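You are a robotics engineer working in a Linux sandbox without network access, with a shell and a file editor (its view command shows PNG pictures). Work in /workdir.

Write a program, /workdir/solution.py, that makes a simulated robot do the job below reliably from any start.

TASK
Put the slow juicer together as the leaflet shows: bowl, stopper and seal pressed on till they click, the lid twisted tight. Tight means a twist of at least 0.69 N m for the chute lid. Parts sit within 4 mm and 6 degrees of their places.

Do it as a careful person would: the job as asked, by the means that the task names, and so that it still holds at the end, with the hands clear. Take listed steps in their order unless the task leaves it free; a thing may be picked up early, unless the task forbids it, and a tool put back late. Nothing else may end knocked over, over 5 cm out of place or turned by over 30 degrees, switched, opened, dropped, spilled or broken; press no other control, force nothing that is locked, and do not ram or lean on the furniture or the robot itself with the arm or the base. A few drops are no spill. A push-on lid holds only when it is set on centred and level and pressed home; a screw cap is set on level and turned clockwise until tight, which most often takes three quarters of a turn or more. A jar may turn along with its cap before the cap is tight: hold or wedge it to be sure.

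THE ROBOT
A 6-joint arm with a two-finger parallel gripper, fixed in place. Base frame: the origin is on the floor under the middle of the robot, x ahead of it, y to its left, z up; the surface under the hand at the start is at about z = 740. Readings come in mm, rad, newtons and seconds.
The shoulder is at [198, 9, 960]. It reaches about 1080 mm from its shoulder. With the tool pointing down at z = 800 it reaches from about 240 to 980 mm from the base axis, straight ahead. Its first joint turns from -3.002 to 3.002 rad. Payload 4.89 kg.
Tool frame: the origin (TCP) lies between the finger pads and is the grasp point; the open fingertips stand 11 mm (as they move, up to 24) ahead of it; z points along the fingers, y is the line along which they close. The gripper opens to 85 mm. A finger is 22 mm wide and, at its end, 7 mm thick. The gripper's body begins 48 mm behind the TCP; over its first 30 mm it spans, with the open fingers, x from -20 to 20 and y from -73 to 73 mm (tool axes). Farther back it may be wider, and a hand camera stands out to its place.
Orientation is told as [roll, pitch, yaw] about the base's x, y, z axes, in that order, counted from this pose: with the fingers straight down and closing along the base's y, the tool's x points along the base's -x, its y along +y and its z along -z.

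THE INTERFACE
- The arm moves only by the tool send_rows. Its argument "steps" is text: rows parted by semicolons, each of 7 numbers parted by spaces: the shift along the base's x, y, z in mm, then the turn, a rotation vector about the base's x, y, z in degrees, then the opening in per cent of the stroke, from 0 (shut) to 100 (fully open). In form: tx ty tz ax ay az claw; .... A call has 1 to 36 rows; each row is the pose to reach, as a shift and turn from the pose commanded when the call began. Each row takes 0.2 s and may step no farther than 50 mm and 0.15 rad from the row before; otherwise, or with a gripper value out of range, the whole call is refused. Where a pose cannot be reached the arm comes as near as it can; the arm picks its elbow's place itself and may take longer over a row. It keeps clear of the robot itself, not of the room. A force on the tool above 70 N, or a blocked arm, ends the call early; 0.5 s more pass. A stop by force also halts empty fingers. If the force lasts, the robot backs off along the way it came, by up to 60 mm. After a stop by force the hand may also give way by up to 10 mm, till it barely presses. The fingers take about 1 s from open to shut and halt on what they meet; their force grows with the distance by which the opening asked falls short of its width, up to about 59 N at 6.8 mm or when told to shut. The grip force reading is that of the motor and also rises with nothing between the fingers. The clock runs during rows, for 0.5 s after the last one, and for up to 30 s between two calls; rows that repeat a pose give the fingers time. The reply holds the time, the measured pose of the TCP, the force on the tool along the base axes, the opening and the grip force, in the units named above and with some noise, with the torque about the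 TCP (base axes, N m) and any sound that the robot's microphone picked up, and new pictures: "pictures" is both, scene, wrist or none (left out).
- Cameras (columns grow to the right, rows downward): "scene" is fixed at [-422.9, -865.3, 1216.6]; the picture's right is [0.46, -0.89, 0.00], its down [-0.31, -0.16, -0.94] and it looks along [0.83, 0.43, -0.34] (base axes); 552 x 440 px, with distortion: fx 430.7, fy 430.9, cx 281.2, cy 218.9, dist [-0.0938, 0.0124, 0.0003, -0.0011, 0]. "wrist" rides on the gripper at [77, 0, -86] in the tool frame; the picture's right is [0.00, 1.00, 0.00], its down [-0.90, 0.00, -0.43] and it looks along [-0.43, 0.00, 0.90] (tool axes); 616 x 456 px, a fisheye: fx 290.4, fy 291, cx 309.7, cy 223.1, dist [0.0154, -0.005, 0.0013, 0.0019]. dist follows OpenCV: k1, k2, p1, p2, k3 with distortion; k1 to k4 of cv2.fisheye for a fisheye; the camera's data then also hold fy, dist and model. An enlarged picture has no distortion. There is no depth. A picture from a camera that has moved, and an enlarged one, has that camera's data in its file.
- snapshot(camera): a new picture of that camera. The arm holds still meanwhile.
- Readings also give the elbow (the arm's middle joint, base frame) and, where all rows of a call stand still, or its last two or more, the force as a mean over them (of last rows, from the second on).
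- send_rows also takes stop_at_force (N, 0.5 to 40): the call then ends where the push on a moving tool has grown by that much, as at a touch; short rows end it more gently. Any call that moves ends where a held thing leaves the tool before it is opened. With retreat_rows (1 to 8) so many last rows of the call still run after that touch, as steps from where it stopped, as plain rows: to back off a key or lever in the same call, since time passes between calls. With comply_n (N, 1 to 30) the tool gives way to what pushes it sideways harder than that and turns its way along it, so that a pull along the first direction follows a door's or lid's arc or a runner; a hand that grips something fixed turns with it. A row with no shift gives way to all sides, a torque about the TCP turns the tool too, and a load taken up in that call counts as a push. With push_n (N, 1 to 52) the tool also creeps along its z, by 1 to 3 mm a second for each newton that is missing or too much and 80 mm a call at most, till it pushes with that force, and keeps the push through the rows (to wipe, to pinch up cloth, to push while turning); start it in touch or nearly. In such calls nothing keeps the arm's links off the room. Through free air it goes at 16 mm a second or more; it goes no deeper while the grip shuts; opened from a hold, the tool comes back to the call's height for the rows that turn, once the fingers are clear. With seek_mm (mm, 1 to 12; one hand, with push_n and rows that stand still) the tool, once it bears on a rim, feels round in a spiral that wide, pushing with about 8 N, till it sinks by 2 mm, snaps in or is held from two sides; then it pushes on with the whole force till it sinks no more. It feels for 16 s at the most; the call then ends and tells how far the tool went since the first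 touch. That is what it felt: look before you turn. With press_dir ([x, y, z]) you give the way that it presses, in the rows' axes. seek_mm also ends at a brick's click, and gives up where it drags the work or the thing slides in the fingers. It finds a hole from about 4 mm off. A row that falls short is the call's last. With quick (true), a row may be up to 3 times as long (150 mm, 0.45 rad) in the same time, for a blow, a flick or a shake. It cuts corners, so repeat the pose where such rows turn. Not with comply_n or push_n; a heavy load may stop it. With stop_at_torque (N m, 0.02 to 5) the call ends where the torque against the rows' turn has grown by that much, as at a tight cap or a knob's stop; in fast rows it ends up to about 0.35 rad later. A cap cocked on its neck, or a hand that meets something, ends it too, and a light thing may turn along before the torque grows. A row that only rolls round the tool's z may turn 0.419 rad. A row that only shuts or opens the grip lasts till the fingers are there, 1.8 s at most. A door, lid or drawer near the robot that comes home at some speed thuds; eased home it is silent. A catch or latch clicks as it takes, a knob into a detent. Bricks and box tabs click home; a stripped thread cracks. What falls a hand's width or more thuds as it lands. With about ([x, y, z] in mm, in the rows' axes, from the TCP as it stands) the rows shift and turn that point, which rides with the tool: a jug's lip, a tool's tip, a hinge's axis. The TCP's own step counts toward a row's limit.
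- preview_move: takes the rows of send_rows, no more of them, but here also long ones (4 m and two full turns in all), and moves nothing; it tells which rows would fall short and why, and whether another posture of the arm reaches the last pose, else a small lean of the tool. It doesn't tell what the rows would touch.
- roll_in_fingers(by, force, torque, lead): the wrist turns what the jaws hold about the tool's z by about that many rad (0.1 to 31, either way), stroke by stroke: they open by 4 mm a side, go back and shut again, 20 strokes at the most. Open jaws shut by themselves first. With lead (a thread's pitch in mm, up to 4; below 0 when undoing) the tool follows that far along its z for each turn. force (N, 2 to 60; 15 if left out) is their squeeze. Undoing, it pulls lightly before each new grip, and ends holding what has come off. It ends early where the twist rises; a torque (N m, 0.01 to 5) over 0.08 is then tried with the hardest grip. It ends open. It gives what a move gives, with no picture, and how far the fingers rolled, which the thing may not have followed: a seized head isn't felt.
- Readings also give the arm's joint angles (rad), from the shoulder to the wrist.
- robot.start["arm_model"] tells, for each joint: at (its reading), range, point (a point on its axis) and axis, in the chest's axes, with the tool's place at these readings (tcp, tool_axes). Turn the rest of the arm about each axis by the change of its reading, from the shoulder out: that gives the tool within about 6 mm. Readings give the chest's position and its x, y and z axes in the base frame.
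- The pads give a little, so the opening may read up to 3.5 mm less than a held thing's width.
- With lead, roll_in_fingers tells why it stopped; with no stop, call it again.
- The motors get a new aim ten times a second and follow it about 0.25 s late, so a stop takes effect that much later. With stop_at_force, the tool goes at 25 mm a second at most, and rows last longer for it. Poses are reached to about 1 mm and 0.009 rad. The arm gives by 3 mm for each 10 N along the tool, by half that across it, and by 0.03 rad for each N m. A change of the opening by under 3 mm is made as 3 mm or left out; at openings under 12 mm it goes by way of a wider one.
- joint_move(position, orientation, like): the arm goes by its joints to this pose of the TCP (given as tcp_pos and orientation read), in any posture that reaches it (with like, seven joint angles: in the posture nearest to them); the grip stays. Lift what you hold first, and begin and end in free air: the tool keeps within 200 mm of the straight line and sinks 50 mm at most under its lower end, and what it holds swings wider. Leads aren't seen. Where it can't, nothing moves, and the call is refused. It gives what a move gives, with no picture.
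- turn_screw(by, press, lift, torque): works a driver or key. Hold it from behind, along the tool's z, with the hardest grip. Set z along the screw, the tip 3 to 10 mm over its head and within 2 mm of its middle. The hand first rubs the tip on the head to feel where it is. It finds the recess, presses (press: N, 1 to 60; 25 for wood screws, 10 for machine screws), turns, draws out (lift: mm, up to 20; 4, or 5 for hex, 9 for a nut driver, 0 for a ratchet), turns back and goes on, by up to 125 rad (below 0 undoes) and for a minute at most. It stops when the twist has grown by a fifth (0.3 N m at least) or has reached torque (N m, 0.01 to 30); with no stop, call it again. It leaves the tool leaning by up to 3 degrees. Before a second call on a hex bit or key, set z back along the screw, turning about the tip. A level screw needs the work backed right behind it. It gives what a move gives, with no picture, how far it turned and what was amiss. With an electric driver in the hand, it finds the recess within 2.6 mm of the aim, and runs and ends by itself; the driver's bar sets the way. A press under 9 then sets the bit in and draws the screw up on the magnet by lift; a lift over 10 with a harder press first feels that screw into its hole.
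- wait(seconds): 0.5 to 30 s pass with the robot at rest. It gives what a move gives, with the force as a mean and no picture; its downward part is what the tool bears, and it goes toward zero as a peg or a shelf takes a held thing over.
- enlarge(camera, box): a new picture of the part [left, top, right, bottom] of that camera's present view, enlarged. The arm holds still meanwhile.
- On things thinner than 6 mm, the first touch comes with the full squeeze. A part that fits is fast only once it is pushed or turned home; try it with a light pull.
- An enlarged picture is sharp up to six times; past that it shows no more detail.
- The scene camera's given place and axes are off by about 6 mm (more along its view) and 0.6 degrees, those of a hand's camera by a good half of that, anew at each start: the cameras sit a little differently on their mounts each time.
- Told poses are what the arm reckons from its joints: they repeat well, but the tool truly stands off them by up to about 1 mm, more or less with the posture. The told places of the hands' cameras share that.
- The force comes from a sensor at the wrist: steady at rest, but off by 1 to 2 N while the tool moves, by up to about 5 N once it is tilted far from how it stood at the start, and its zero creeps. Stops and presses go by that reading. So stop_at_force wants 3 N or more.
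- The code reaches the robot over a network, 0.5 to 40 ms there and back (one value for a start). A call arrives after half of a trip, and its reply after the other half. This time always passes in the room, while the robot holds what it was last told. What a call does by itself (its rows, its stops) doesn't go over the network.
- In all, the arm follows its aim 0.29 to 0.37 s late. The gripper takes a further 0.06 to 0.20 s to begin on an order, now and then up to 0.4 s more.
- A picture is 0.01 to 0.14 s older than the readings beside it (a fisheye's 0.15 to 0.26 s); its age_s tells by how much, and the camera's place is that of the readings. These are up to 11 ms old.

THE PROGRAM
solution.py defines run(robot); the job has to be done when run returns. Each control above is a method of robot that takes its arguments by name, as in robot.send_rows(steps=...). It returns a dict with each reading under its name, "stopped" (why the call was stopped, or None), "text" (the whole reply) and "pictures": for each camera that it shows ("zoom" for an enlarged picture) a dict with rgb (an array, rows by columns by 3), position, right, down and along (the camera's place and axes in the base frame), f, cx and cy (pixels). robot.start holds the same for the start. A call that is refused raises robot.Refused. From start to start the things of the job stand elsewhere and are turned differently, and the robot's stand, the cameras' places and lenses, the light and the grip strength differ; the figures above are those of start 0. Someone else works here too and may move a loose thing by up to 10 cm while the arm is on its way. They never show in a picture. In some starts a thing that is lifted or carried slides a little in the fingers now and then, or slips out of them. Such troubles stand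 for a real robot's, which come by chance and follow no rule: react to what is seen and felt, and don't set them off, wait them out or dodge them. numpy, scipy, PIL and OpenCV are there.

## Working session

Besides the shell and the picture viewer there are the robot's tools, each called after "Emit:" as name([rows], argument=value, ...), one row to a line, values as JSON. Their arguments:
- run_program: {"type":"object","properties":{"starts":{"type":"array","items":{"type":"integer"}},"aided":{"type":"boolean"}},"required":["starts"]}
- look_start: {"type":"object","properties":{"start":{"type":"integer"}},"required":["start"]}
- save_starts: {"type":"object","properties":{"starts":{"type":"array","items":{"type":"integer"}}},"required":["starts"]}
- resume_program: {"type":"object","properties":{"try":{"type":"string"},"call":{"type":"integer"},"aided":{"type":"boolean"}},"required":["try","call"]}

Start 0 reads:
t: 0.0
tcp_pos: [227.1, -512.2, 1172.3]
orientation: [0.0, 0.0, 0.0]
contact_force: [0.0, 0.0, 0.0]
ft_torque: [-0.01, 0.0, 0.0]
width: 85.1
finger_force: 0.0
joint angles: [-1.506, 0.073, 0.0, 1.421, 1.494, 1.571, -1.506]
elbow: [69.0, -30.3, 1383.8]
chest position: [0.0, -0.1, 960.0]
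chest axes: [[1.0, 0.0, 0.0], [0.0, 1.0, 0.0], [0.0, 0.0, 1.0]]
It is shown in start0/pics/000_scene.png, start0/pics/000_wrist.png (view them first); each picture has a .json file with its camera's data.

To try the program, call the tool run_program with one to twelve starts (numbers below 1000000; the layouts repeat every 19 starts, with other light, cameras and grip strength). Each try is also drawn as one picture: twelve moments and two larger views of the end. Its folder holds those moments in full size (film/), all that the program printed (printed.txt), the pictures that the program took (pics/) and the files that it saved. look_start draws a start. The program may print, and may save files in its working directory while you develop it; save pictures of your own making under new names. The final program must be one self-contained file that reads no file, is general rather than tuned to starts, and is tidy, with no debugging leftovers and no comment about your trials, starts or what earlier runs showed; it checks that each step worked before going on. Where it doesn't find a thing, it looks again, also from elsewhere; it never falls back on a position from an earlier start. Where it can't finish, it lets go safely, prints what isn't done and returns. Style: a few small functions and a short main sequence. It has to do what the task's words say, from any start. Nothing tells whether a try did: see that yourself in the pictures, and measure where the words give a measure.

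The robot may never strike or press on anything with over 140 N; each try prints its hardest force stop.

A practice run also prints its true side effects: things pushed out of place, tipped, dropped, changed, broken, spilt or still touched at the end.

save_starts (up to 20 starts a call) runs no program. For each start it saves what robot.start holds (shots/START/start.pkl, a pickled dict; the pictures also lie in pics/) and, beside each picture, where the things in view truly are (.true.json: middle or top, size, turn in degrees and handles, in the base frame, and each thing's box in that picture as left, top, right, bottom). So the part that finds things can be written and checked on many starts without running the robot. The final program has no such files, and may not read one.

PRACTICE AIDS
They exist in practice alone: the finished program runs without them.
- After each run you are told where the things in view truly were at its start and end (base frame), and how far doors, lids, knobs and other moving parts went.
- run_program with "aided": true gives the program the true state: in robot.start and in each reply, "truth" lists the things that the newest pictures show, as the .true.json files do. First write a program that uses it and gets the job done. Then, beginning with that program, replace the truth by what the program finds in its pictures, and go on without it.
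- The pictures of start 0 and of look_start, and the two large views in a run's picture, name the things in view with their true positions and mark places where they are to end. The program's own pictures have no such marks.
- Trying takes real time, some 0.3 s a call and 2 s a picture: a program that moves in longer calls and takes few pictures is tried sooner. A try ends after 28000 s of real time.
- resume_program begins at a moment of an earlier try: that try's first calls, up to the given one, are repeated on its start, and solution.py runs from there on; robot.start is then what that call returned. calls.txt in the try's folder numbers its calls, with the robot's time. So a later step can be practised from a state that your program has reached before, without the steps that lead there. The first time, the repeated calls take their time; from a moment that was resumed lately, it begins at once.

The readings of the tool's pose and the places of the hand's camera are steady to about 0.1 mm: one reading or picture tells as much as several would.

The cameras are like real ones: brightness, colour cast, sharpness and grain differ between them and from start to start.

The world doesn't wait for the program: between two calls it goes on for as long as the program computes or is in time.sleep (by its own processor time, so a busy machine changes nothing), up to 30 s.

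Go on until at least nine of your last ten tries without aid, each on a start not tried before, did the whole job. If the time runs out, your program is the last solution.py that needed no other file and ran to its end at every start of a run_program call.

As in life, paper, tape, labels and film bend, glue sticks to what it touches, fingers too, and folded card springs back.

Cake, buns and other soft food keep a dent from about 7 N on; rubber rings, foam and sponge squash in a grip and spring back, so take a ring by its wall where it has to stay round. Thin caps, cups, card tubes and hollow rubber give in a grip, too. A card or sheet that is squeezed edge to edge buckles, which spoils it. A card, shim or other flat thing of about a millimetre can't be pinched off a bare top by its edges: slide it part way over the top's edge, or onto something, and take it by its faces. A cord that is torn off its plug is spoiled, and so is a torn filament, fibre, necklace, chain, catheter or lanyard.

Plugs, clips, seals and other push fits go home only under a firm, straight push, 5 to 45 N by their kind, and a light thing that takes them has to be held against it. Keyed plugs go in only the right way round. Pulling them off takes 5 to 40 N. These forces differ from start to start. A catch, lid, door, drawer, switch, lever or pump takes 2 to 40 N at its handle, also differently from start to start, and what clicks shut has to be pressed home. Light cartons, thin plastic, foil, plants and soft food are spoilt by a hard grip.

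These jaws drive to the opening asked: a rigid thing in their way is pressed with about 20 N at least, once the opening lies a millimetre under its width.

```bash
cd /workdir; ls -laR . | head -50; cat start0/pics/*.json; nproc; free -g; python3 -V
```

```text
.:
total 16
drwxr-xr-x  4 agent agent 4096 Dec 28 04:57 .
drwxr-xr-x 22 root  root  4096 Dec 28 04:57 ..
drwxr-xr-x  2 agent agent 4096 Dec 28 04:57 pics
drwxr-xr-x  3 agent agent 4096 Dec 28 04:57 start0

./pics:
total 8
drwxr-xr-x 2 agent agent 4096 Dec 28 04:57 .
drwxr-xr-x 4 agent agent 4096 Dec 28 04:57 ..

./start0:
total 12
drwxr-xr-x 3 agent agent 4096 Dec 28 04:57 .
drwxr-xr-x 4 agent agent 4096 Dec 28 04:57 ..
drwxr-xr-x 2 agent agent 4096 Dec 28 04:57 pics

./start0/pics:
total 624
drwxr-xr-x 2 agent agent   4096 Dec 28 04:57 .
drwxr-xr-x 3 agent agent   4096 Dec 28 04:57 ..
-rw-r--r-- 1 agent agent    277 Jan  1  1970 000_scene.json
-rw-r--r-- 1 agent agent 273198 Jan  1  1970 000_scene.png
-rw-r--r-- 1 agent agent    268 Jan  1  1970 000_wrist.json
-rw-r--r-- 1 agent agent 345785 Jan  1  1970 000_wrist.png
{"position": [-422.9, -865.3, 1216.6], "right": [0.4622, -0.8868, 0.0], "down": [-0.3057, -0.1594, -0.9387], "along": [0.8324, 0.4339, -0.3448], "f": 430.7, "cx": 281.2, "cy": 218.9, "fy": 430.9, "dist": [-0.0938, 0.0124, 0.0003, -0.0011, 0], "model": "radial", "age_s": 0.091}{"position": [149.5, -512.8, 1258.0], "right": [-0.0008, 1.0, 0.001], "down": [0.9023, 0.0003, 0.4311], "along": [0.4311, 0.0012, -0.9023], "f": 290.4, "cx": 309.7, "cy": 223.1, "fy": 291.0, "dist": [0.0154, -0.005, 0.0013, 0.0019], "model": "fisheye", "age_s": 0.252}2
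               total        used        free      shared  buff/cache   available
Mem:               3           0           3           0           0           3
Swap:              0           0           0
Python 3.13.15
```

View /workdir/start0/pics/000_scene.png

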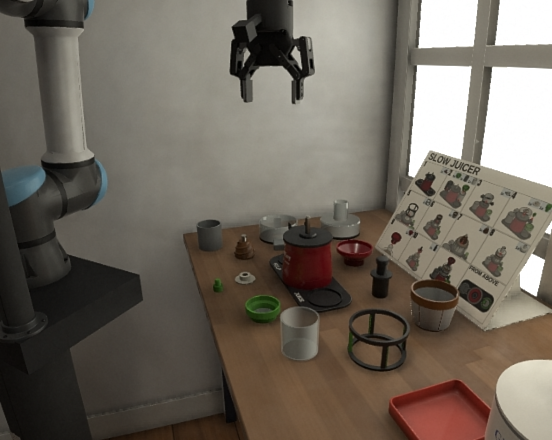

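View /workdir/start0/pics/000_wrist.png

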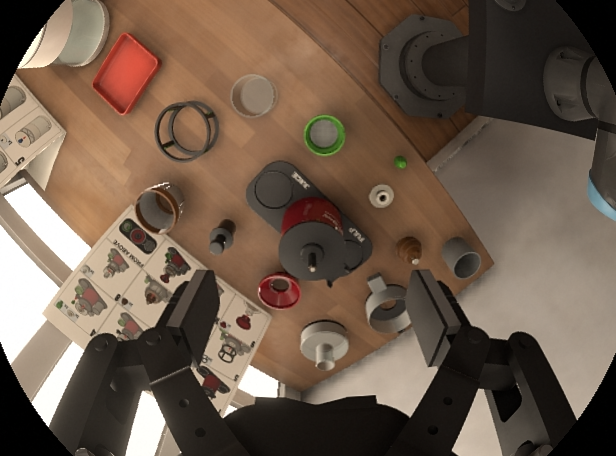

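Emit:
look_start(start=0)

```text
t: 0.0
tcp_pos: [227.1, -512.2, 1172.3]
orientation: [0.0, 0.0, 0.0]
contact_force: [0.0, 0.0, 0.0]
ft_torque: [-0.01, 0.0, 0.0]
width: 85.1
finger_force: 0.0
joint angles: [-1.506, 0.073, 0.0, 1.421, 1.494, 1.571, -1.506]
elbow: [69.0, -30.3, 1383.8]
chest position: [0.0, -0.1, 960.0]
chest axes: [[1.0, 0.0, 0.0], [0.0, 1.0, 0.0], [0.0, 0.0, 1.0]]
pictures: runs/001_start0/pics/000_scene.png, runs/001_start0/pics/000_wrist.png
```

Emit:
save_starts(starts=[0,1,2,3,4,5,6,7,8,9,10,11,12,13,14,15,16,17,18])

```text
shots/0: start.pkl, 
shots/1: start.pkl, 
shots/2: start.pkl, pics/000_scene.true.json, pics/000_wrist.true.json
shots/3: start.pkl, pics/000_scene.true.json, pics/000_wrist.true.json
shots/4: start.pkl, pics/000_scene.true.json, pics/000_wrist.true.json
shots/5: start.pkl, pics/000_scene.true.json, pics/000_wrist.true.json
shots/6: start.pkl, pics/000_scene.true.json, pics/000_wrist.true.json
shots/7: start.pkl, pics/000_scene.true.json, pics/000_wrist.true.json
shots/8: start.pkl, pics/000_scene.true.json, pics/000_wrist.true.json
shots/9: start.pkl, pics/000_scene.true.json, pics/000_wrist.true.json
shots/10: start.pkl, 
shots/11: start.pkl, 
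shots/12: start.pkl, pics/000_scene.true.json, pics/000_wrist.true.json
shots/13: start.pkl, 
shots/14: start.pkl, 
shots/15: start.pkl, pics/000_scene.true.json, pics/000_wrist.true.json
shots/16: start.pkl, 
shots/17: start.pkl, pics/000_scene.true.json, pics/000_wrist.true.json
shots/18: start.pkl, pics/000_scene.true.json, pics/000_wrist.true.json
```

```bash
cd /workdir; find runs shots -type f | head -150; cat shots/2/pics/000_wrist.true.json; echo; cat shots/2/pics/000_scene.true.json
```

```text
runs/001_start0/pics/000_scene.png
runs/001_start0/pics/000_wrist.json
runs/001_start0/pics/000_scene.json
runs/001_start0/pics/000_wrist.png
shots/3/start.pkl
shots/3/pics/000_wrist.true.json
shots/3/pics/000_scene.png
shots/3/pics/000_wrist.json
shots/3/pics/000_scene.json
shots/3/pics/000_scene.true.json
shots/3/pics/000_wrist.png
shots/8/start.pkl
shots/8/pics/000_wrist.true.json
shots/8/pics/000_scene.png
shots/8/pics/000_wrist.json
shots/8/pics/000_scene.json
shots/8/pics/000_scene.true.json
shots/8/pics/000_wrist.png
shots/5/start.pkl
shots/5/pics/000_wrist.true.json
shots/5/pics/000_scene.png
shots/5/pics/000_wrist.json
shots/5/pics/000_scene.json
shots/5/pics/000_scene.true.json
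shots/5/pics/000_wrist.png
shots/17/start.pkl
shots/17/pics/000_wrist.true.json
shots/17/pics/000_scene.png
shots/17/pics/000_wrist.json
shots/17/pics/000_scene.json
shots/17/pics/000_scene.true.json
shots/17/pics/000_wrist.png
shots/9/start.pkl
shots/9/pics/000_wrist.true.json
shots/9/pics/000_scene.png
shots/9/pics/000_wrist.json
shots/9/pics/000_scene.json
shots/9/pics/000_scene.true.json
shots/9/pics/000_wrist.png
shots/2/start.pkl
shots/2/pics/000_wrist.true.json
shots/2/pics/000_scene.png
shots/2/pics/000_wrist.json
shots/2/pics/000_scene.json
shots/2/pics/000_scene.true.json
shots/2/pics/000_wrist.png
shots/11/start.pkl
shots/11/pics/000_scene.png
shots/11/pics/000_wrist.json
shots/11/pics/000_scene.json
shots/11/pics/000_wrist.png
shots/13/start.pkl
shots/13/pics/000_scene.png
shots/13/pics/000_wrist.json
shots/13/pics/000_scene.json
shots/13/pics/000_wrist.png
shots/6/start.pkl
shots/6/pics/000_wrist.true.json
shots/6/pics/000_scene.png
shots/6/pics/000_wrist.json
shots/6/pics/000_scene.json
shots/6/pics/000_scene.true.json
shots/6/pics/000_wrist.png
shots/14/start.pkl
shots/14/pics/000_scene.png
shots/14/pics/000_wrist.json
shots/14/pics/000_scene.json
shots/14/pics/000_wrist.png
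shots/7/start.pkl
shots/7/pics/000_wrist.true.json
shots/7/pics/000_scene.png
shots/7/pics/000_wrist.json
shots/7/pics/000_scene.json
shots/7/pics/000_scene.true.json
shots/7/pics/000_wrist.png
shots/0/start.pkl
shots/0/pics/000_scene.png
shots/0/pics/000_wrist.json
shots/0/pics/000_scene.json
shots/0/pics/000_wrist.png
shots/10/start.pkl
shots/10/pics/000_scene.png
shots/10/pics/000_wrist.json
shots/10/pics/000_scene.json
shots/10/pics/000_wrist.png
shots/18/start.pkl
shots/18/pics/000_wrist.true.json
shots/18/pics/000_scene.png
shots/18/pics/000_wrist.json
shots/18/pics/000_scene.json
shots/18/pics/000_scene.true.json
shots/18/pics/000_wrist.png
shots/15/start.pkl
shots/15/pics/000_wrist.true.json
shots/15/pics/000_scene.png
shots/15/pics/000_wrist.json
shots/15/pics/000_scene.json
shots/15/pics/000_scene.true.json
shots/15/pics/000_wrist.png
shots/12/start.pkl
shots/12/pics/000_wrist.true.json
shots/12/pics/000_scene.png
shots/12/pics/000_wrist.json
shots/12/pics/000_scene.json
shots/12/pics/000_scene.true.json
shots/12/pics/000_wrist.png
shots/16/start.pkl
shots/16/pics/000_scene.png
shots/16/pics/000_wrist.json
shots/16/pics/000_scene.json
shots/16/pics/000_wrist.png
shots/4/start.pkl
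shots/4/pics/000_wrist.true.json
shots/4/pics/000_scene.png
shots/4/pics/000_wrist.json
shots/4/pics/000_scene.json
shots/4/pics/000_scene.true.json
shots/4/pics/000_wrist.png
shots/1/start.pkl
shots/1/pics/000_scene.png
shots/1/pics/000_wrist.json
shots/1/pics/000_scene.json
shots/1/pics/000_wrist.png
{"time_s": 0.0, "things": [{"name": "juice beaker", "centre": [171.0, -641.0, 775.0], "size": [68.0, 66.0, 70.0], "yaw": 93.0, "tilt": 0, "foot_top_z": [740.0, 810.0], "box": [26, -73, 132, 30]}, {"name": "pulp cup", "centre": [539.0, -252.0, 775.0], "size": [68.0, 66.0, 70.0], "yaw": -158.0, "tilt": 0, "foot_top_z": [740.0, 810.0], "box": [294, 151, 345, 209]}, {"name": "froth sieve", "centre": [266.0, -562.0, 754.0], "size": [70.0, 68.0, 28.0], "yaw": -54.0, "tilt": 0, "foot_top_z": [740.0, 768.0], "box": [90, -14, 150, 48]}, {"name": "wiper frame", "centre": [268.0, -738.0, 770.0], "size": [104.0, 101.0, 60.0], "yaw": -13.0, "tilt": 0, "foot_top_z": [740.0, 800.0], "box": [-1, -13, 94, 97]}, {"name": "strainer basket", "centre": [437.0, -795.0, 776.0], "size": [90.0, 88.0, 73.0], "yaw": -38.0, "tilt": 0, "foot_top_z": [740.0, 813.0], "box": [1, 105, 60, 173]}, {"name": "auger", "centre": [476.0, -358.0, 770.0], "size": [49.0, 57.0, 60.0], "yaw": -97.0, "tilt": 0, "foot_top_z": [740.0, 800.0], "box": [227, 113, 268, 152]}, {"name": "hopper", "centre": [659.0, -614.0, 762.0], "size": [92.0, 92.0, 44.0], "yaw": 95.0, "tilt": 0, "foot_top_z": [740.0, 784.0], "box": [100, 223, 143, 270]}, {"name": "pusher", "centre": [580.0, -710.0, 785.0], "size": [47.0, 47.0, 90.0], "yaw": 63.0, "tilt": 0, "foot_top_z": [740.0, 830.0], "box": [52, 193, 91, 227]}, {"name": "juicer bowl", "centre": [703.0, -339.0, 766.0], "size": [196.0, 112.0, 52.0], "yaw": -59.0, "tilt": 0, "foot_top_z": [740.0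, 792.0], "box": [223, 229, 320, 303]}, {"name": "spout stopper", "centre": [317.0, -442.0, 754.0], "size": [22.0, 22.0, 28.0], "yaw": 47.0, "tilt": 180, "foot_top_z": [740.0, 768.0], "box": [178, 24, 200, 43]}, {"name": "shaft seal", "centre": [393.0, -411.0, 747.0], "size": [48.0, 48.0, 14.0], "yaw": -3.0, "tilt": 0, "foot_top_z": [740.0, 754.0], "box": [194, 63, 229, 97]}, {"name": "chute lid", "centre": [891.0, -522.0, 789.0], "size": [120.0, 120.0, 98.0], "yaw": -10.0, "tilt": 0, "foot_top_z": [740.0, 838.0], "box": [179, 316, 225, 372]}, {"name": "juicer motor", "centre": [502.0, -544.0, 821.0], "size": [286.0, 120.0, 162.0], "yaw": -135.0, "tilt": 0, "foot_top_z": [740.0, 902.0], "box": [72, 66, 223, 226]}]}
{"time_s": 0.0, "things": [{"name": "juice beaker", "centre": [171.0, -641.0, 775.0], "size": [68.0, 66.0, 70.0], "yaw": 93.0, "tilt": 0, "foot_top_z": [740.0, 810.0], "box": [273, 334, 314, 391]}, {"name": "pulp cup", "centre": [539.0, -252.0, 775.0], "size": [68.0, 66.0, 70.0], "yaw": -158.0, "tilt": 0, "foot_top_z": [740.0, 810.0], "box": [194, 203, 222, 237]}, {"name": "froth sieve", "centre": [266.0, -562.0, 754.0], "size": [70.0, 68.0, 28.0], "yaw": -54.0, "tilt": 0, "foot_top_z": [740.0, 768.0], "box": [255, 306, 292, 339]}, {"name": "wiper frame", "centre": [268.0, -738.0, 770.0], "size": [104.0, 101.0, 60.0], "yaw": -13.0, "tilt": 0, "foot_top_z": [740.0, 800.0], "box": [333, 311, 394, 377]}, {"name": "strainer basket", "centre": [437.0, -795.0, 776.0], "size": [90.0, 88.0, 73.0], "yaw": -38.0, "tilt": 0, "foot_top_z": [740.0, 813.0], "box": [389, 266, 435, 317]}, {"name": "auger", "centre": [476.0, -358.0, 770.0], "size": [49.0, 57.0, 60.0], "yaw": -97.0, "tilt": 0, "foot_top_z": [740.0, 800.0], "box": [222, 230, 245, 258]}, {"name": "hopper", "centre":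 [659.0, -614.0, 762.0], "size": [92.0, 92.0, 44.0], "yaw": 95.0, "tilt": 0, "foot_top_z": [740.0, 784.0], "box": [336, 215, 371, 243]}, {"name": "pusher", "centre": [580.0, -710.0, 785.0], "size": [47.0, 47.0, 90.0], "yaw": 63.0, "tilt": 0, "foot_top_z": [740.0, 830.0], "box": [374, 227, 395, 265]}, {"name": "juicer bowl", "centre": [703.0, -339.0, 766.0], "size": [196.0, 112.0, 52.0], "yaw": -59.0, "tilt": 0, "foot_top_z": [740.0, 792.0], "box": [230, 186, 298, 221]}, {"name": "spout stopper", "centre": [317.0, -442.0, 754.0], "size": [22.0, 22.0, 28.0], "yaw": 47.0, "tilt": 180, "foot_top_z": [740.0, 768.0], "box": [227, 287, 237, 301]}, {"name": "shaft seal", "centre": [393.0, -411.0, 747.0], "size": [48.0, 48.0, 14.0], "yaw": -3.0, "tilt": 0, "foot_top_z": [740.0, 754.0], "box": [226, 267, 247, 282]}, {"name": "chute lid", "centre": [891.0, -522.0, 789.0], "size": [120.0, 120.0, 98.0], "yaw": -10.0, "tilt": 0, "foot_top_z": [740.0, 838.0], "box": [323, 164, 363, 204]}, {"name": "juicer motor", "centre": [502.0, -544.0, 821.0], "size": [286.0, 120.0, 162.0], "yaw": -135.0, "tilt": 0, "foot_top_z": [740.0, 902.0], "box": [267, 203, 353, 301]}]}
```

View /workdir/runs/001_start0/pics/000_wrist.png

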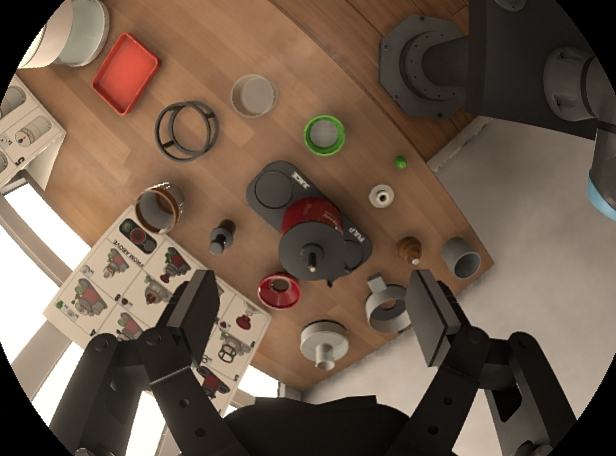

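Emit:
look_start(start=2)

```text
t: 0.0
tcp_pos: [497.4, -267.4, 1088.9]
orientation: [0.0, 0.0, 0.0]
contact_force: [0.1, -0.3, 0.1]
ft_torque: [0.04, 0.02, 0.0]
width: 85.2
finger_force: 0.1
joint angles: [-0.813, 0.016, 0.0, 1.695, 1.71, 1.571, -0.813]
elbow: [70.0, -0.1, 1384.8]
chest position: [0.1, -0.1, 960.0]
chest axes: [[1.0, 0.0, 0.0], [0.0, 1.0, 0.0], [0.0, 0.0, 1.0]]
pictures: runs/003_start2/pics/000_scene.png, runs/003_start2/pics/000_wrist.png
```

```bash
cd /workdir; cat > /tmp/m.py <<'E'
import pickle, numpy as np, cv2
ims=[];ws=[]
for i in range(19):
    s=pickle.load(open(f'shots/{i}/start.pkl','rb'))
    if i==0:
        for k,v in s.items():
            if k!='pictures': print(k,v)
            else:
                for c,p in v.items(): print(c,{a:b for a,b in p.items() if a!='rgb'})
    print(i,s['tcp_pos'],s['orientation'],s.get('joint angles'),s['chest position'],s['pictures']['scene']['position'],s['pictures']['scene']['rgb'].shape,s['pictures']['wrist']['rgb'].shape, s['pictures']['wrist']['f'])
    a=s['pictures']['scene']['rgb'][:,:,::-1].copy(); cv2.putText(a,str(i),(10,30),0,1,(0,255,255),2); ims.append(a)
    a=s['pictures']['wrist']['rgb'][:,:,::-1].copy(); cv2.putText(a,str(i),(10,30),0,1,(0,255,255),2); ws.append(a)
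def grid(l,n):
    while len(l)%n: l.append(np.zeros_like(l[0]))
    return np.vstack([np.hstack(l[i:i+n]) for i in range(0,len(l),n)])
cv2.imwrite('pics/scenes_a.png',grid(ims[:9],3));cv2.imwrite('pics/scenes_b.png',grid(ims[9:],3))
cv2.imwrite('pics/wr_a.png',grid(ws[:9],3));cv2.imwrite('pics/wr_b.png',grid(ws[9:],3))
E
python3 /tmp/m.py; pip list 2>/dev/null
```

```text
stopped None
text t: 0.0
tcp_pos: [227.1, -512.2, 1172.3]
orientation: [0.0, 0.0, 0.0]
contact_force: [0.0, 0.0, 0.0]
ft_torque: [-0.01, 0.0, 0.0]
width: 85.1
finger_force: 0.0
joint angles: [-1.506, 0.073, 0.0, 1.421, 1.494, 1.571, -1.506]
elbow: [69.0, -30.3, 1383.8]
chest position: [0.0, -0.1, 960.0]
chest axes: [[1.0, 0.0, 0.0], [0.0, 1.0, 0.0], [0.0, 0.0, 1.0]]
t 0.0
tcp_pos [227.1, -512.2, 1172.3]
orientation [0.0, 0.0, 0.0]
contact_force [0.0, 0.0, 0.0]
ft_torque [-0.01, 0.0, 0.0]
width 85.1
finger_force 0.0
joint angles [-1.506, 0.073, 0.0, 1.421, 1.494, 1.571, -1.506]
elbow [69.0, -30.3, 1383.8]
chest position [0.0, -0.1, 960.0]
chest axes [[1.0, 0.0, 0.0], [0.0, 1.0, 0.0], [0.0, 0.0, 1.0]]
scene {'position': array([-422.9, -865.3, 1216.6]), 'right': array([ 0.4622, -0.8868,  0.    ]), 'down': array([-0.3057, -0.1594, -0.9387]), 'along': array([ 0.8324,  0.4339, -0.3448]), 'f': 430.7, 'cx': 281.2, 'cy': 218.9, 'fy': 430.9, 'dist': array([-0.0938,  0.0124,  0.0003, -0.0011,  0.    ]), 'model': 'radial', 'age_s': 0.091}
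wrist {'position': array([ 149.5, -512.8, 1258. ]), 'right': array([-8.e-04,  1.e+00,  1.e-03]), 'down': array([9.023e-01, 3.000e-04, 4.311e-01]), 'along': array([ 0.4311,  0.0012, -0.9023]), 'f': 290.4, 'cx': 309.7, 'cy': 223.1, 'fy': 291.0, 'dist': array([ 0.0154, -0.005 ,  0.0013,  0.0019]), 'model': 'fisheye', 'age_s': 0.252}
arm_model {'at': [-1.50692, 0.07278, 0.0, 1.42052, 1.49418, 1.5708, -1.50709], 'range': [[-2.96706, 2.96706], [-1.65806, 1.95477], [0.0, 0.0], [0.03491, 2.86234], [-1.15192, 4.76475], [-2.96706, 2.96706], [-3.05433, 3.05433]], 'point': [[60.0, 0.0, 0.0], [197.7, 8.8, 0.0], [197.7, 8.8, 0.0], [69.0, -30.4, 423.9], [93.9, -420.5, 454.2], [220.6, -412.4, 454.2], [227.0, -512.2, 354.2]], 'axis': [[0.0, 0.0, 1.0], [0.998, 0.0638, 0.0], [0.0, 0.0, 0.0], [0.998, 0.0638, 0.0], [-0.998, -0.0638, 0.0], [-0.0638, 0.998, -0.0007], [0.0001, -0.0007, -1.0]], 'slides': [False, False, False, False, False, False, False], 'tcp': [227.0, -512.3, 212.2], 'tool_axes': [[-1.0, -0.0001, -0.0001], [-0.0001, 1.0, -0.0007], [0.0001, -0.0007, -1.0]]}
0 [227.1, -512.2, 1172.3] [0.0, 0.0, 0.0] [-1.506, 0.073, 0.0, 1.421, 1.494, 1.571, -1.506] [0.0, -0.1, 960.0] [-422.9 -865.3 1216.6] (440, 552, 3) (456, 616, 3) 290.4
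1 [442.2, -158.1, 1096.1] [0.0, 0.002, 0.002] [-0.721, -0.234, 0.0, 1.895, 1.66, 1.573, -0.723] [0.0, 0.1, 960.1] [-228.7 -846.2 1316.5] (440, 552, 3) (456, 616, 3) 290.4
2 [497.4, -267.4, 1088.9] [0.0, 0.0, 0.0] [-0.813, 0.016, 0.0, 1.695, 1.71, 1.571, -0.813] [0.1, -0.1, 960.0] [-310.5 -825.3 1343.5] (440, 552, 3) (456, 616, 3) 290.4
3 [356.8, -457.6, 1091.0] [0.0, 0.0, 0.0] [-1.243, 0.094, 0.0, 1.604, 1.698, 1.571, -1.244] [0.0, 0.0, 960.0] [ 380.1 -961.  1246.9] (440, 552, 3) (456, 616, 3) 290.4
4 [534.5, -219.3, 1167.7] [0.0, 0.002, -0.002] [-0.691, 0.033, 0.0, 1.473, 1.506, 1.573, -0.689] [-0.1, -0.1, 960.1] [-321.  -648.3 1130.5] (440, 552, 3) (456, 616, 3) 290.4
5 [341.3, -543.6, 1100.2] [0.0, 0.0, 0.0] [-1.314, 0.253, 0.0, 1.393, 1.646, 1.571, -1.312] [-0.0, 0.1, 960.0] [-280.6 -547.7 1340.3] (440, 552, 3) (456, 616, 3) 290.4
6 [261.4, -522.7, 1152.4] [0.0, 0.0, 0.0] [-1.445, 0.122, 0.0, 1.415, 1.539, 1.571, -1.445] [0.2, 0.0, 960.1] [-778.3 -785.9 1239. ] (440, 552, 3) (456, 616, 3) 290.4
7 [484.9, -281.5, 1176.4] [-0.002, -0.002, 0.0] [-0.852, 0.002, 0.0, 1.484, 1.487, 1.569, -0.852] [-0.1, 0.1, 960.2] [-308.8 -994.3 1103.2] (440, 552, 3) (456, 616, 3) 290.4
8 [545.7, -128.2, 1187.9] [0.0, -0.002, -0.002] [-0.529, -0.014, 0.0, 1.47, 1.457, 1.571, -0.527] [-0.1, 0.1, 960.0] [-405.9 -464.1 1164.3] (440, 552, 3) (456, 616, 3) 290.4
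9 [49.5, -558.3, 1098.0] [0.0, 0.0, 0.0] [-1.833, 0.124, 0.0, 1.555, 1.677, 1.571, -1.833] [-0.1, -0.1, 959.9] [-844.  -830.1 1352.7] (440, 552, 3) (456, 616, 3) 290.4
10 [544.3, -90.1, 1103.0] [0.0, 0.0, 0.0] [-0.459, -0.038, 0.0, 1.71, 1.674, 1.571, -0.459] [-0.0, 0.1, 959.9] [-388.7 -653.7 1144.2] (440, 552, 3) (456, 616, 3) 290.4
11 [260.7, -360.0, 1086.0] [0.0, 0.0, 0.0] [-1.393, -0.236, 0.0, 1.923, 1.686, 1.571, -1.393] [0.0, 0.1, 960.1] [-291.1 -538.9 1262.5] (440, 552, 3) (456, 616, 3) 290.4
12 [507.7, -194.6, 1167.4] [-0.003, -0.002, 0.002] [-0.688, -0.052, 0.0, 1.56, 1.51, 1.573, -0.689] [-0.1, 0.1, 960.1] [-347.1 -527.7 1335.2] (440, 552, 3) (456, 616, 3) 290.4
13 [5.2, -560.3, 1085.8] [0.0, 0.0, 0.0] [-1.909, 0.138, 0.0, 1.569, 1.707, 1.571, -1.909] [0.2, -0.3, 960.0] [-226.4 -991.3 1369.2] (440, 552, 3) (456, 616, 3) 290.4
14 [417.6, -333.8, 1173.1] [0.0, 0.0, 0.0] [-1.028, -0.049, 0.0, 1.541, 1.494, 1.571, -1.028] [-0.1, -0.1, 959.9] [-247.2 -993.3 1224.9] (440, 552, 3) (456, 616, 3) 290.4
15 [556.0, -69.9, 1133.3] [0.0, 0.0, 0.0] [-0.41, -0.021, 0.0, 1.618, 1.595, 1.571, -0.41] [-0.0, -0.1, 959.9] [-326.6 -708.8 1185.6] (440, 552, 3) (456, 616, 3) 290.4
16 [117.3, -517.5, 1115.8] [0.0, 0.0, 0.0] [-1.721, 0.03, 0.0, 1.611, 1.639, 1.571, -1.721] [0.1, -0.1, 960.0] [-535.5 -964.3 1492.8] (440, 552, 3) (456, 616, 3) 290.4
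17 [321.3, -469.4, 1161.4] [0.0, -0.002, 0.0] [-1.314, 0.068, 0.0, 1.454, 1.522, 1.569, -1.314] [-0.1, -0.0, 960.0] [-473.9 -497.4 1336.3] (440, 552, 3) (456, 616, 3) 290.4
18 [13.0, -535.7, 1113.8] [0.0, 0.0, 0.0] [-1.909, 0.07, 0.0, 1.573, 1.642, 1.571, -1.911] [0.1, -0.3, 960.0] [-756.1 -795.6 1189.5] (440, 552, 3) (456, 616, 3) 290.4
```

View /workdir/runs/003_start2/pics/000_scene.png

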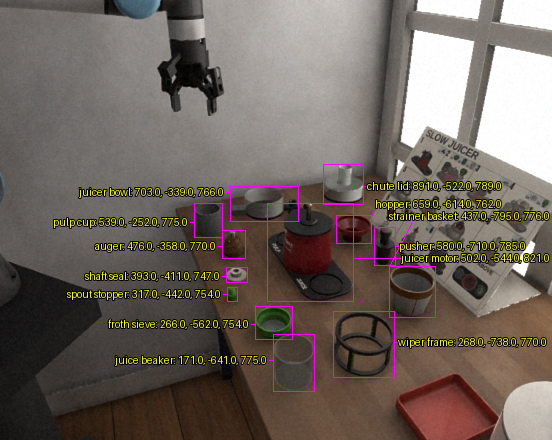

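View /workdir/pics/scenes_a.png

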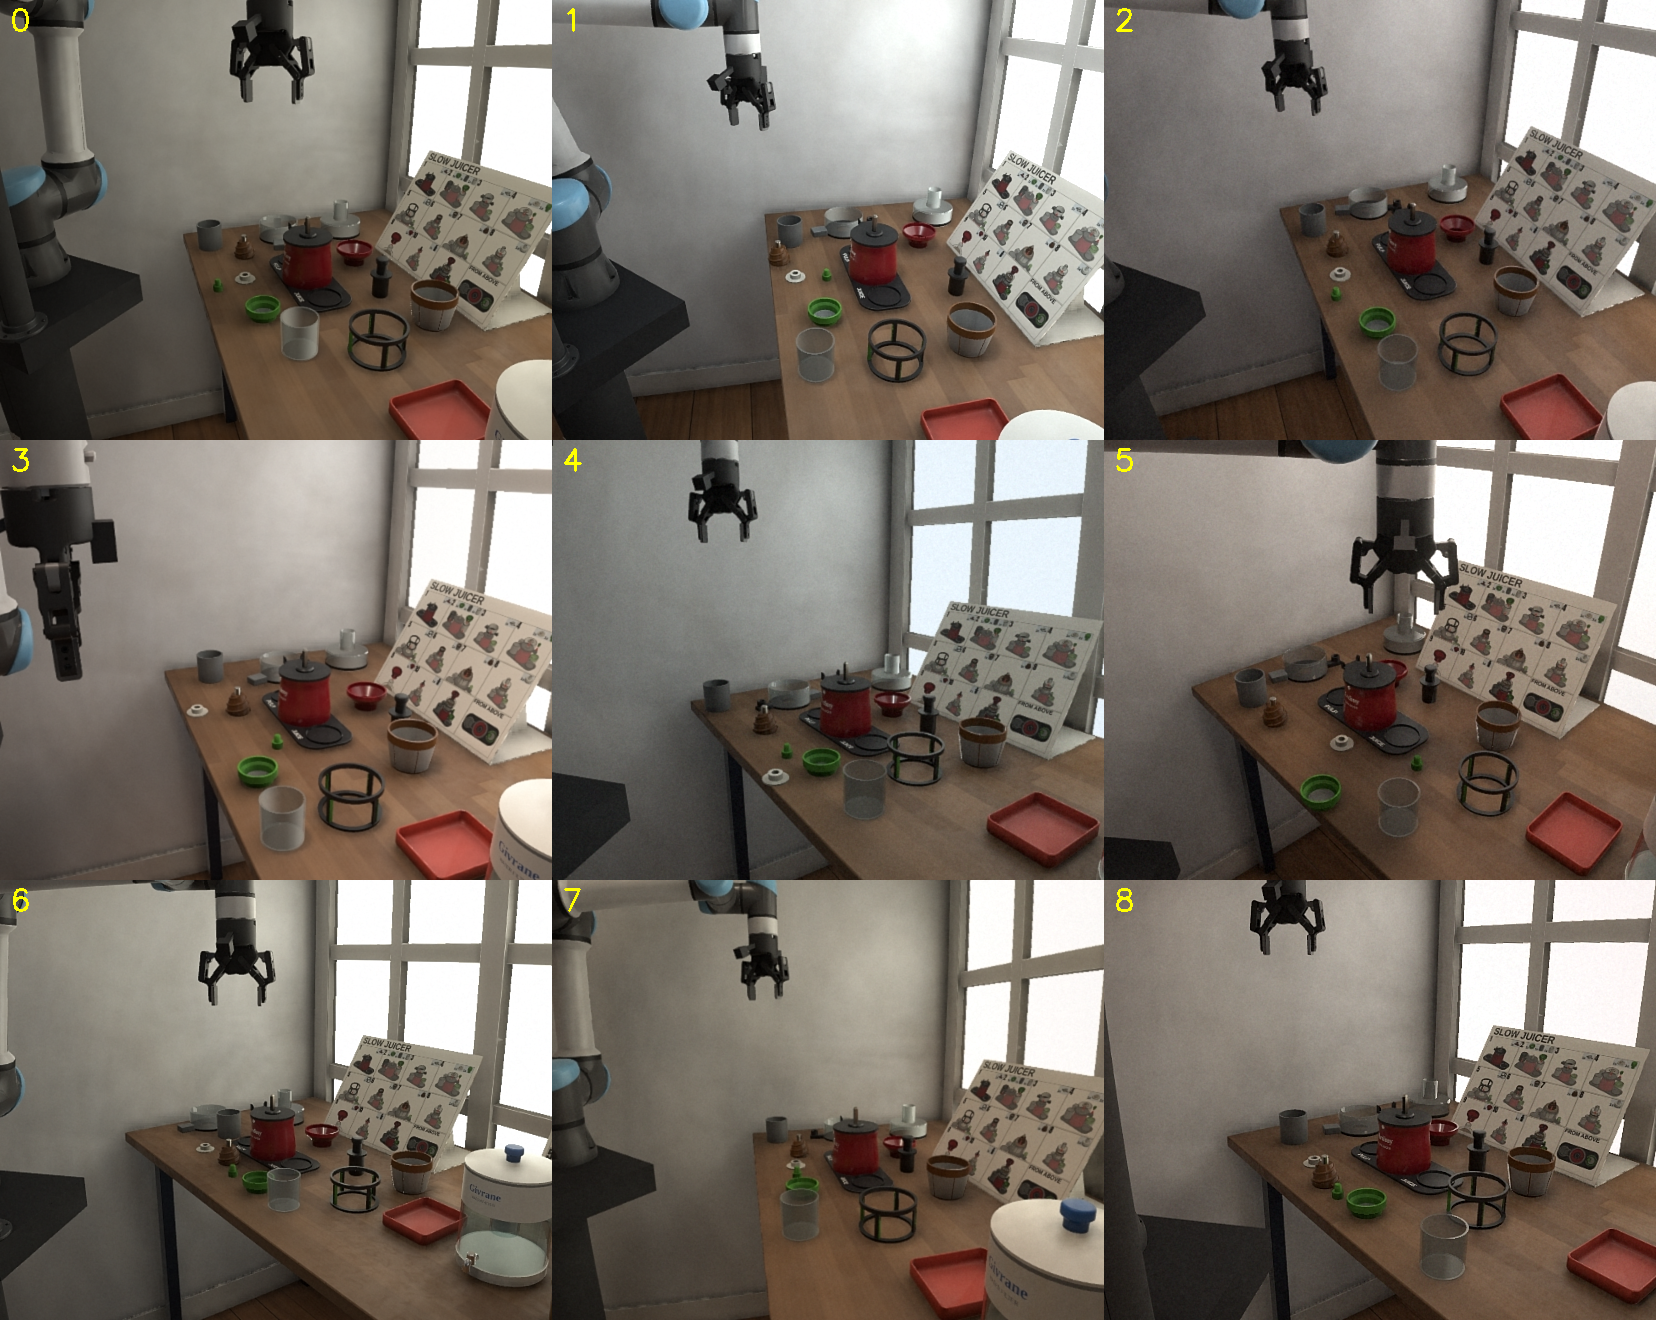

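View /workdir/pics/scenes_b.png

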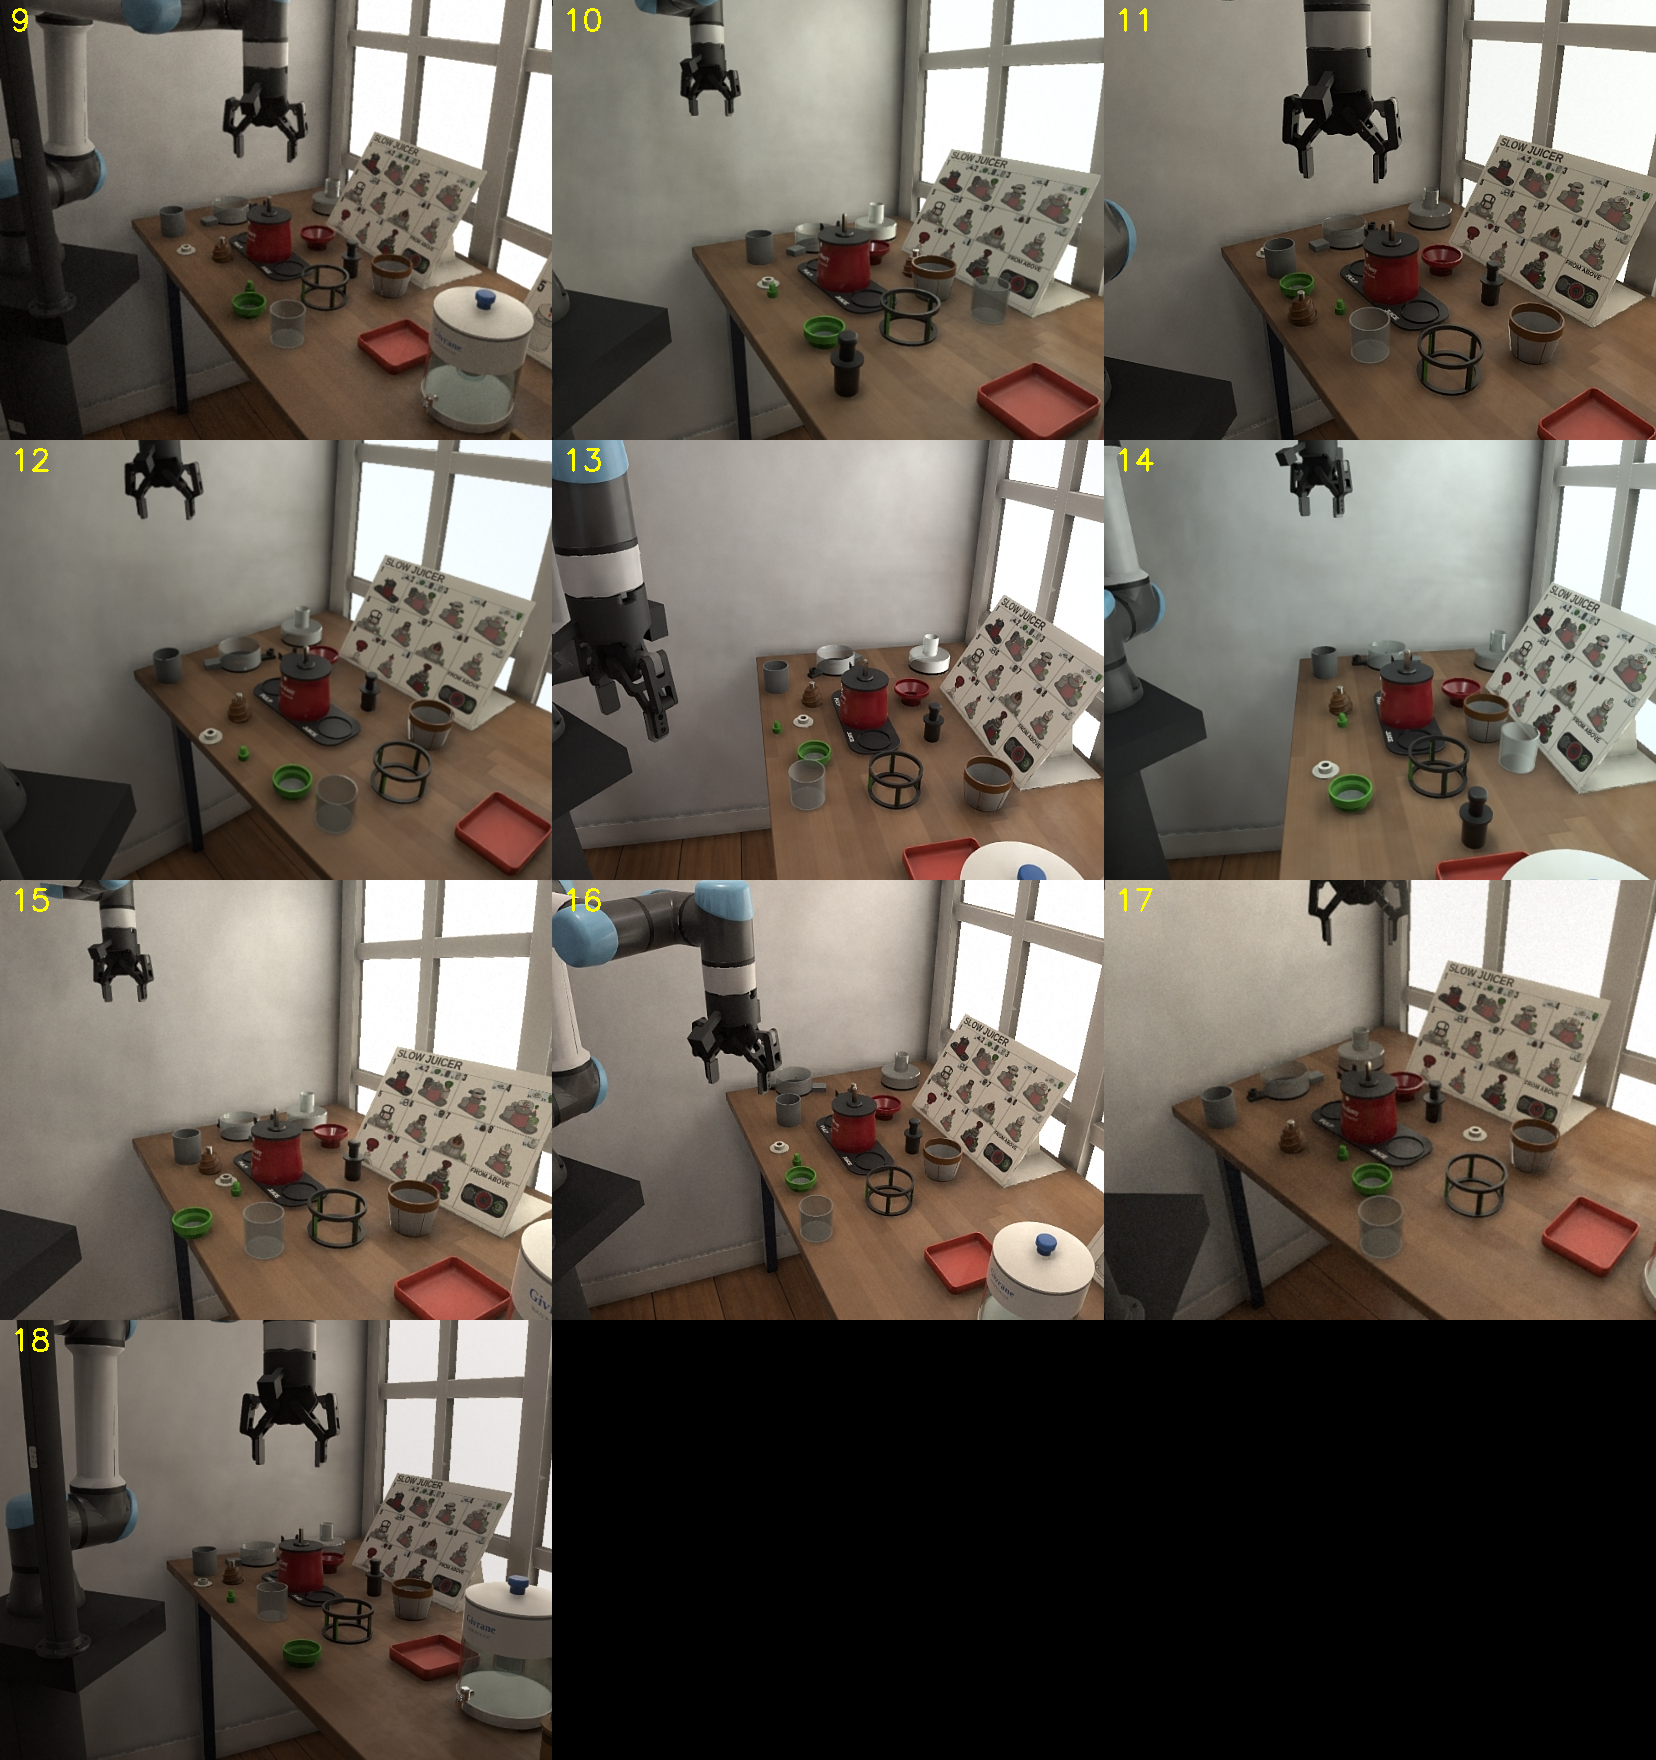

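```bash
cd /workdir; cat > /tmp/t.py <<'E'
import json,glob,numpy as np
for i in [2,3,4,5,6,7,8,9,12,15,17,18]:
    T={}
    for c in ['scene','wrist']:
        for t in json.load(open(f'shots/{i}/pics/000_{c}.true.json'))['things']: T[t['name']]=t
    m=T['juicer motor']; a=np.radians(m['yaw']); R=np.array([[np.cos(a),np.sin(a)],[-np.sin(a),np.cos(a)]])
    print(i,'motor',m['centre'],m['yaw'],m['size'],m['foot_top_z'],'r',round(np.hypot(*m['centre'][:2])))
    print('   ',' '.join(f"{n.split()[-1]}:{(R@(np.array(t['centre'][:2])-m['centre'][:2])).round().astype(int).tolist()}r{np.hypot(*t['centre'][:2]):.0f}" for n,t in sorted(T.items()) if n!='juicer motor').replace(', ',','))
    if i in(3,4): print({n:(t['size'],t['tilt'],t['foot_top_z']) for n,t in T.items()})
E
python3 /tmp/t.py
cat > solution.py <<'E'
import numpy as np, cv2
def run(robot):
    r=robot.enlarge(camera='scene',box=[300,150,510,320])
    print(r['text']); print({k:(v if k!='rgb' else v.shape) for k,v in r['pictures']['zoom'].items()})
    for b in ([325,155,425,235],[400,165,500,245],[305,200,405,280],[390,215,490,305]):
        r=robot.enlarge(camera='scene',box=b)
    print([k for k in dir(robot) if not k.startswith('_')])
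E
```

```text
2 motor [502.0, -544.0, 821.0] -135.0 [286.0, 120.0, 162.0] [740.0, 902.0] r 740
    auger:[-113,-150]r596 lid:[-291,260]r1033 sieve:[180,-154]r622 hopper:[-62,161]r901 beaker:[303,-165]r663 bowl:[-287,-3]r780 cup:[-233,-180]r595 pusher:[62,173]r917 seal:[-17,-171]r569 stopper:[59,-203]r544 basket:[223,132]r907 frame:[303,-28]r785Traceback (most recent call last):
  File "/tmp/t.py", line 6, in <module>
    m=T['juicer motor']; a=np.radians(m['yaw']); R=np.array([[np.cos(a),np.sin(a)],[-np.sin(a),np.cos(a)]])
      ~^^^^^^^^^^^^^^^^
KeyError: 'juicer motor'
```

Emit:
run_program(starts=[4], aided=true)

```text
start 4: the program ran to its end; ended at 0 s after 5 calls; force stops 0; side effects: none; picture: runs/004_start4/film.png
truly, at the start (base frame, mm): juice beaker middle [271.0, -563.0, 775.0], turned -120.0 degrees; pulp cup middle [646.0, -120.0, 775.0], turned -19.0 degrees; froth sieve middle [384.0, -466.0, 754.0], turned -138.0 degrees; wiper frame middle [409.0, -635.0, 770.0], turned -130.0 degrees; strainer basket middle [481.0, -760.0, 776.0], turned -11.0 degrees; auger middle [536.0, -295.0, 770.0], turned -58.0 degrees; hopper middle [704.0, -566.0, 762.0], turned 77.0 degrees; pusher middle [595.0, -656.0, 785.0], turned -159.0 degrees; juicer bowl middle [726.0, -289.0, 766.0], turned 141.0 degrees; spout stopper middle [420.0, -386.0, 754.0], turned 17.0 degrees; shaft seal middle [332.0, -394.0, 747.0], turned -153.0 degrees; chute lid middle [935.0, -543.0, 789.0], turned 78.0 degrees
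truly, at the end (base frame, mm): juice beaker middle [271.0, -563.0, 775.0], turned -120.0 degrees; pulp cup middle [646.0, -120.0, 775.0], turned -19.0 degrees; froth sieve middle [384.0, -466.0, 754.0], turned -138.0 degrees; wiper frame middle [409.0, -635.0, 770.0], turned -130.0 degrees; strainer basket middle [481.0, -760.0, 776.0], turned -11.0 degrees; auger middle [536.0, -295.0, 770.0], turned -58.0 degrees; hopper middle [704.0, -566.0, 762.0], turned 77.0 degrees; pusher middle [595.0, -656.0, 785.0], turned -159.0 degrees; juicer bowl middle [726.0, -289.0, 766.0], turned 141.0 degrees; spout stopper middle [420.0, -386.0, 754.0], turned 17.0 degrees; shaft seal middle [332.0, -394.0, 747.0], turned -153.0 degrees; chute lid middle [935.0, -543.0, 789.0], turned 78.0 degrees
2.52 times; it has an f, cx and cy of its own
{'position': array([-321. , -648.3, 1130.5]), 'right': array([ 0.218 , -0.9759,  0.    ]), 'down': array([-0.2307, -0.0515, -0.9717]), 'along': array([ 0.9483,  0.2118, -0.2363]), 'f': 1101.1, 'cx': -46.6, 'cy': 179.1, 'age_s': 0.094, 'rgb': (443, 552, 3)}
['Refused', 'start']
```

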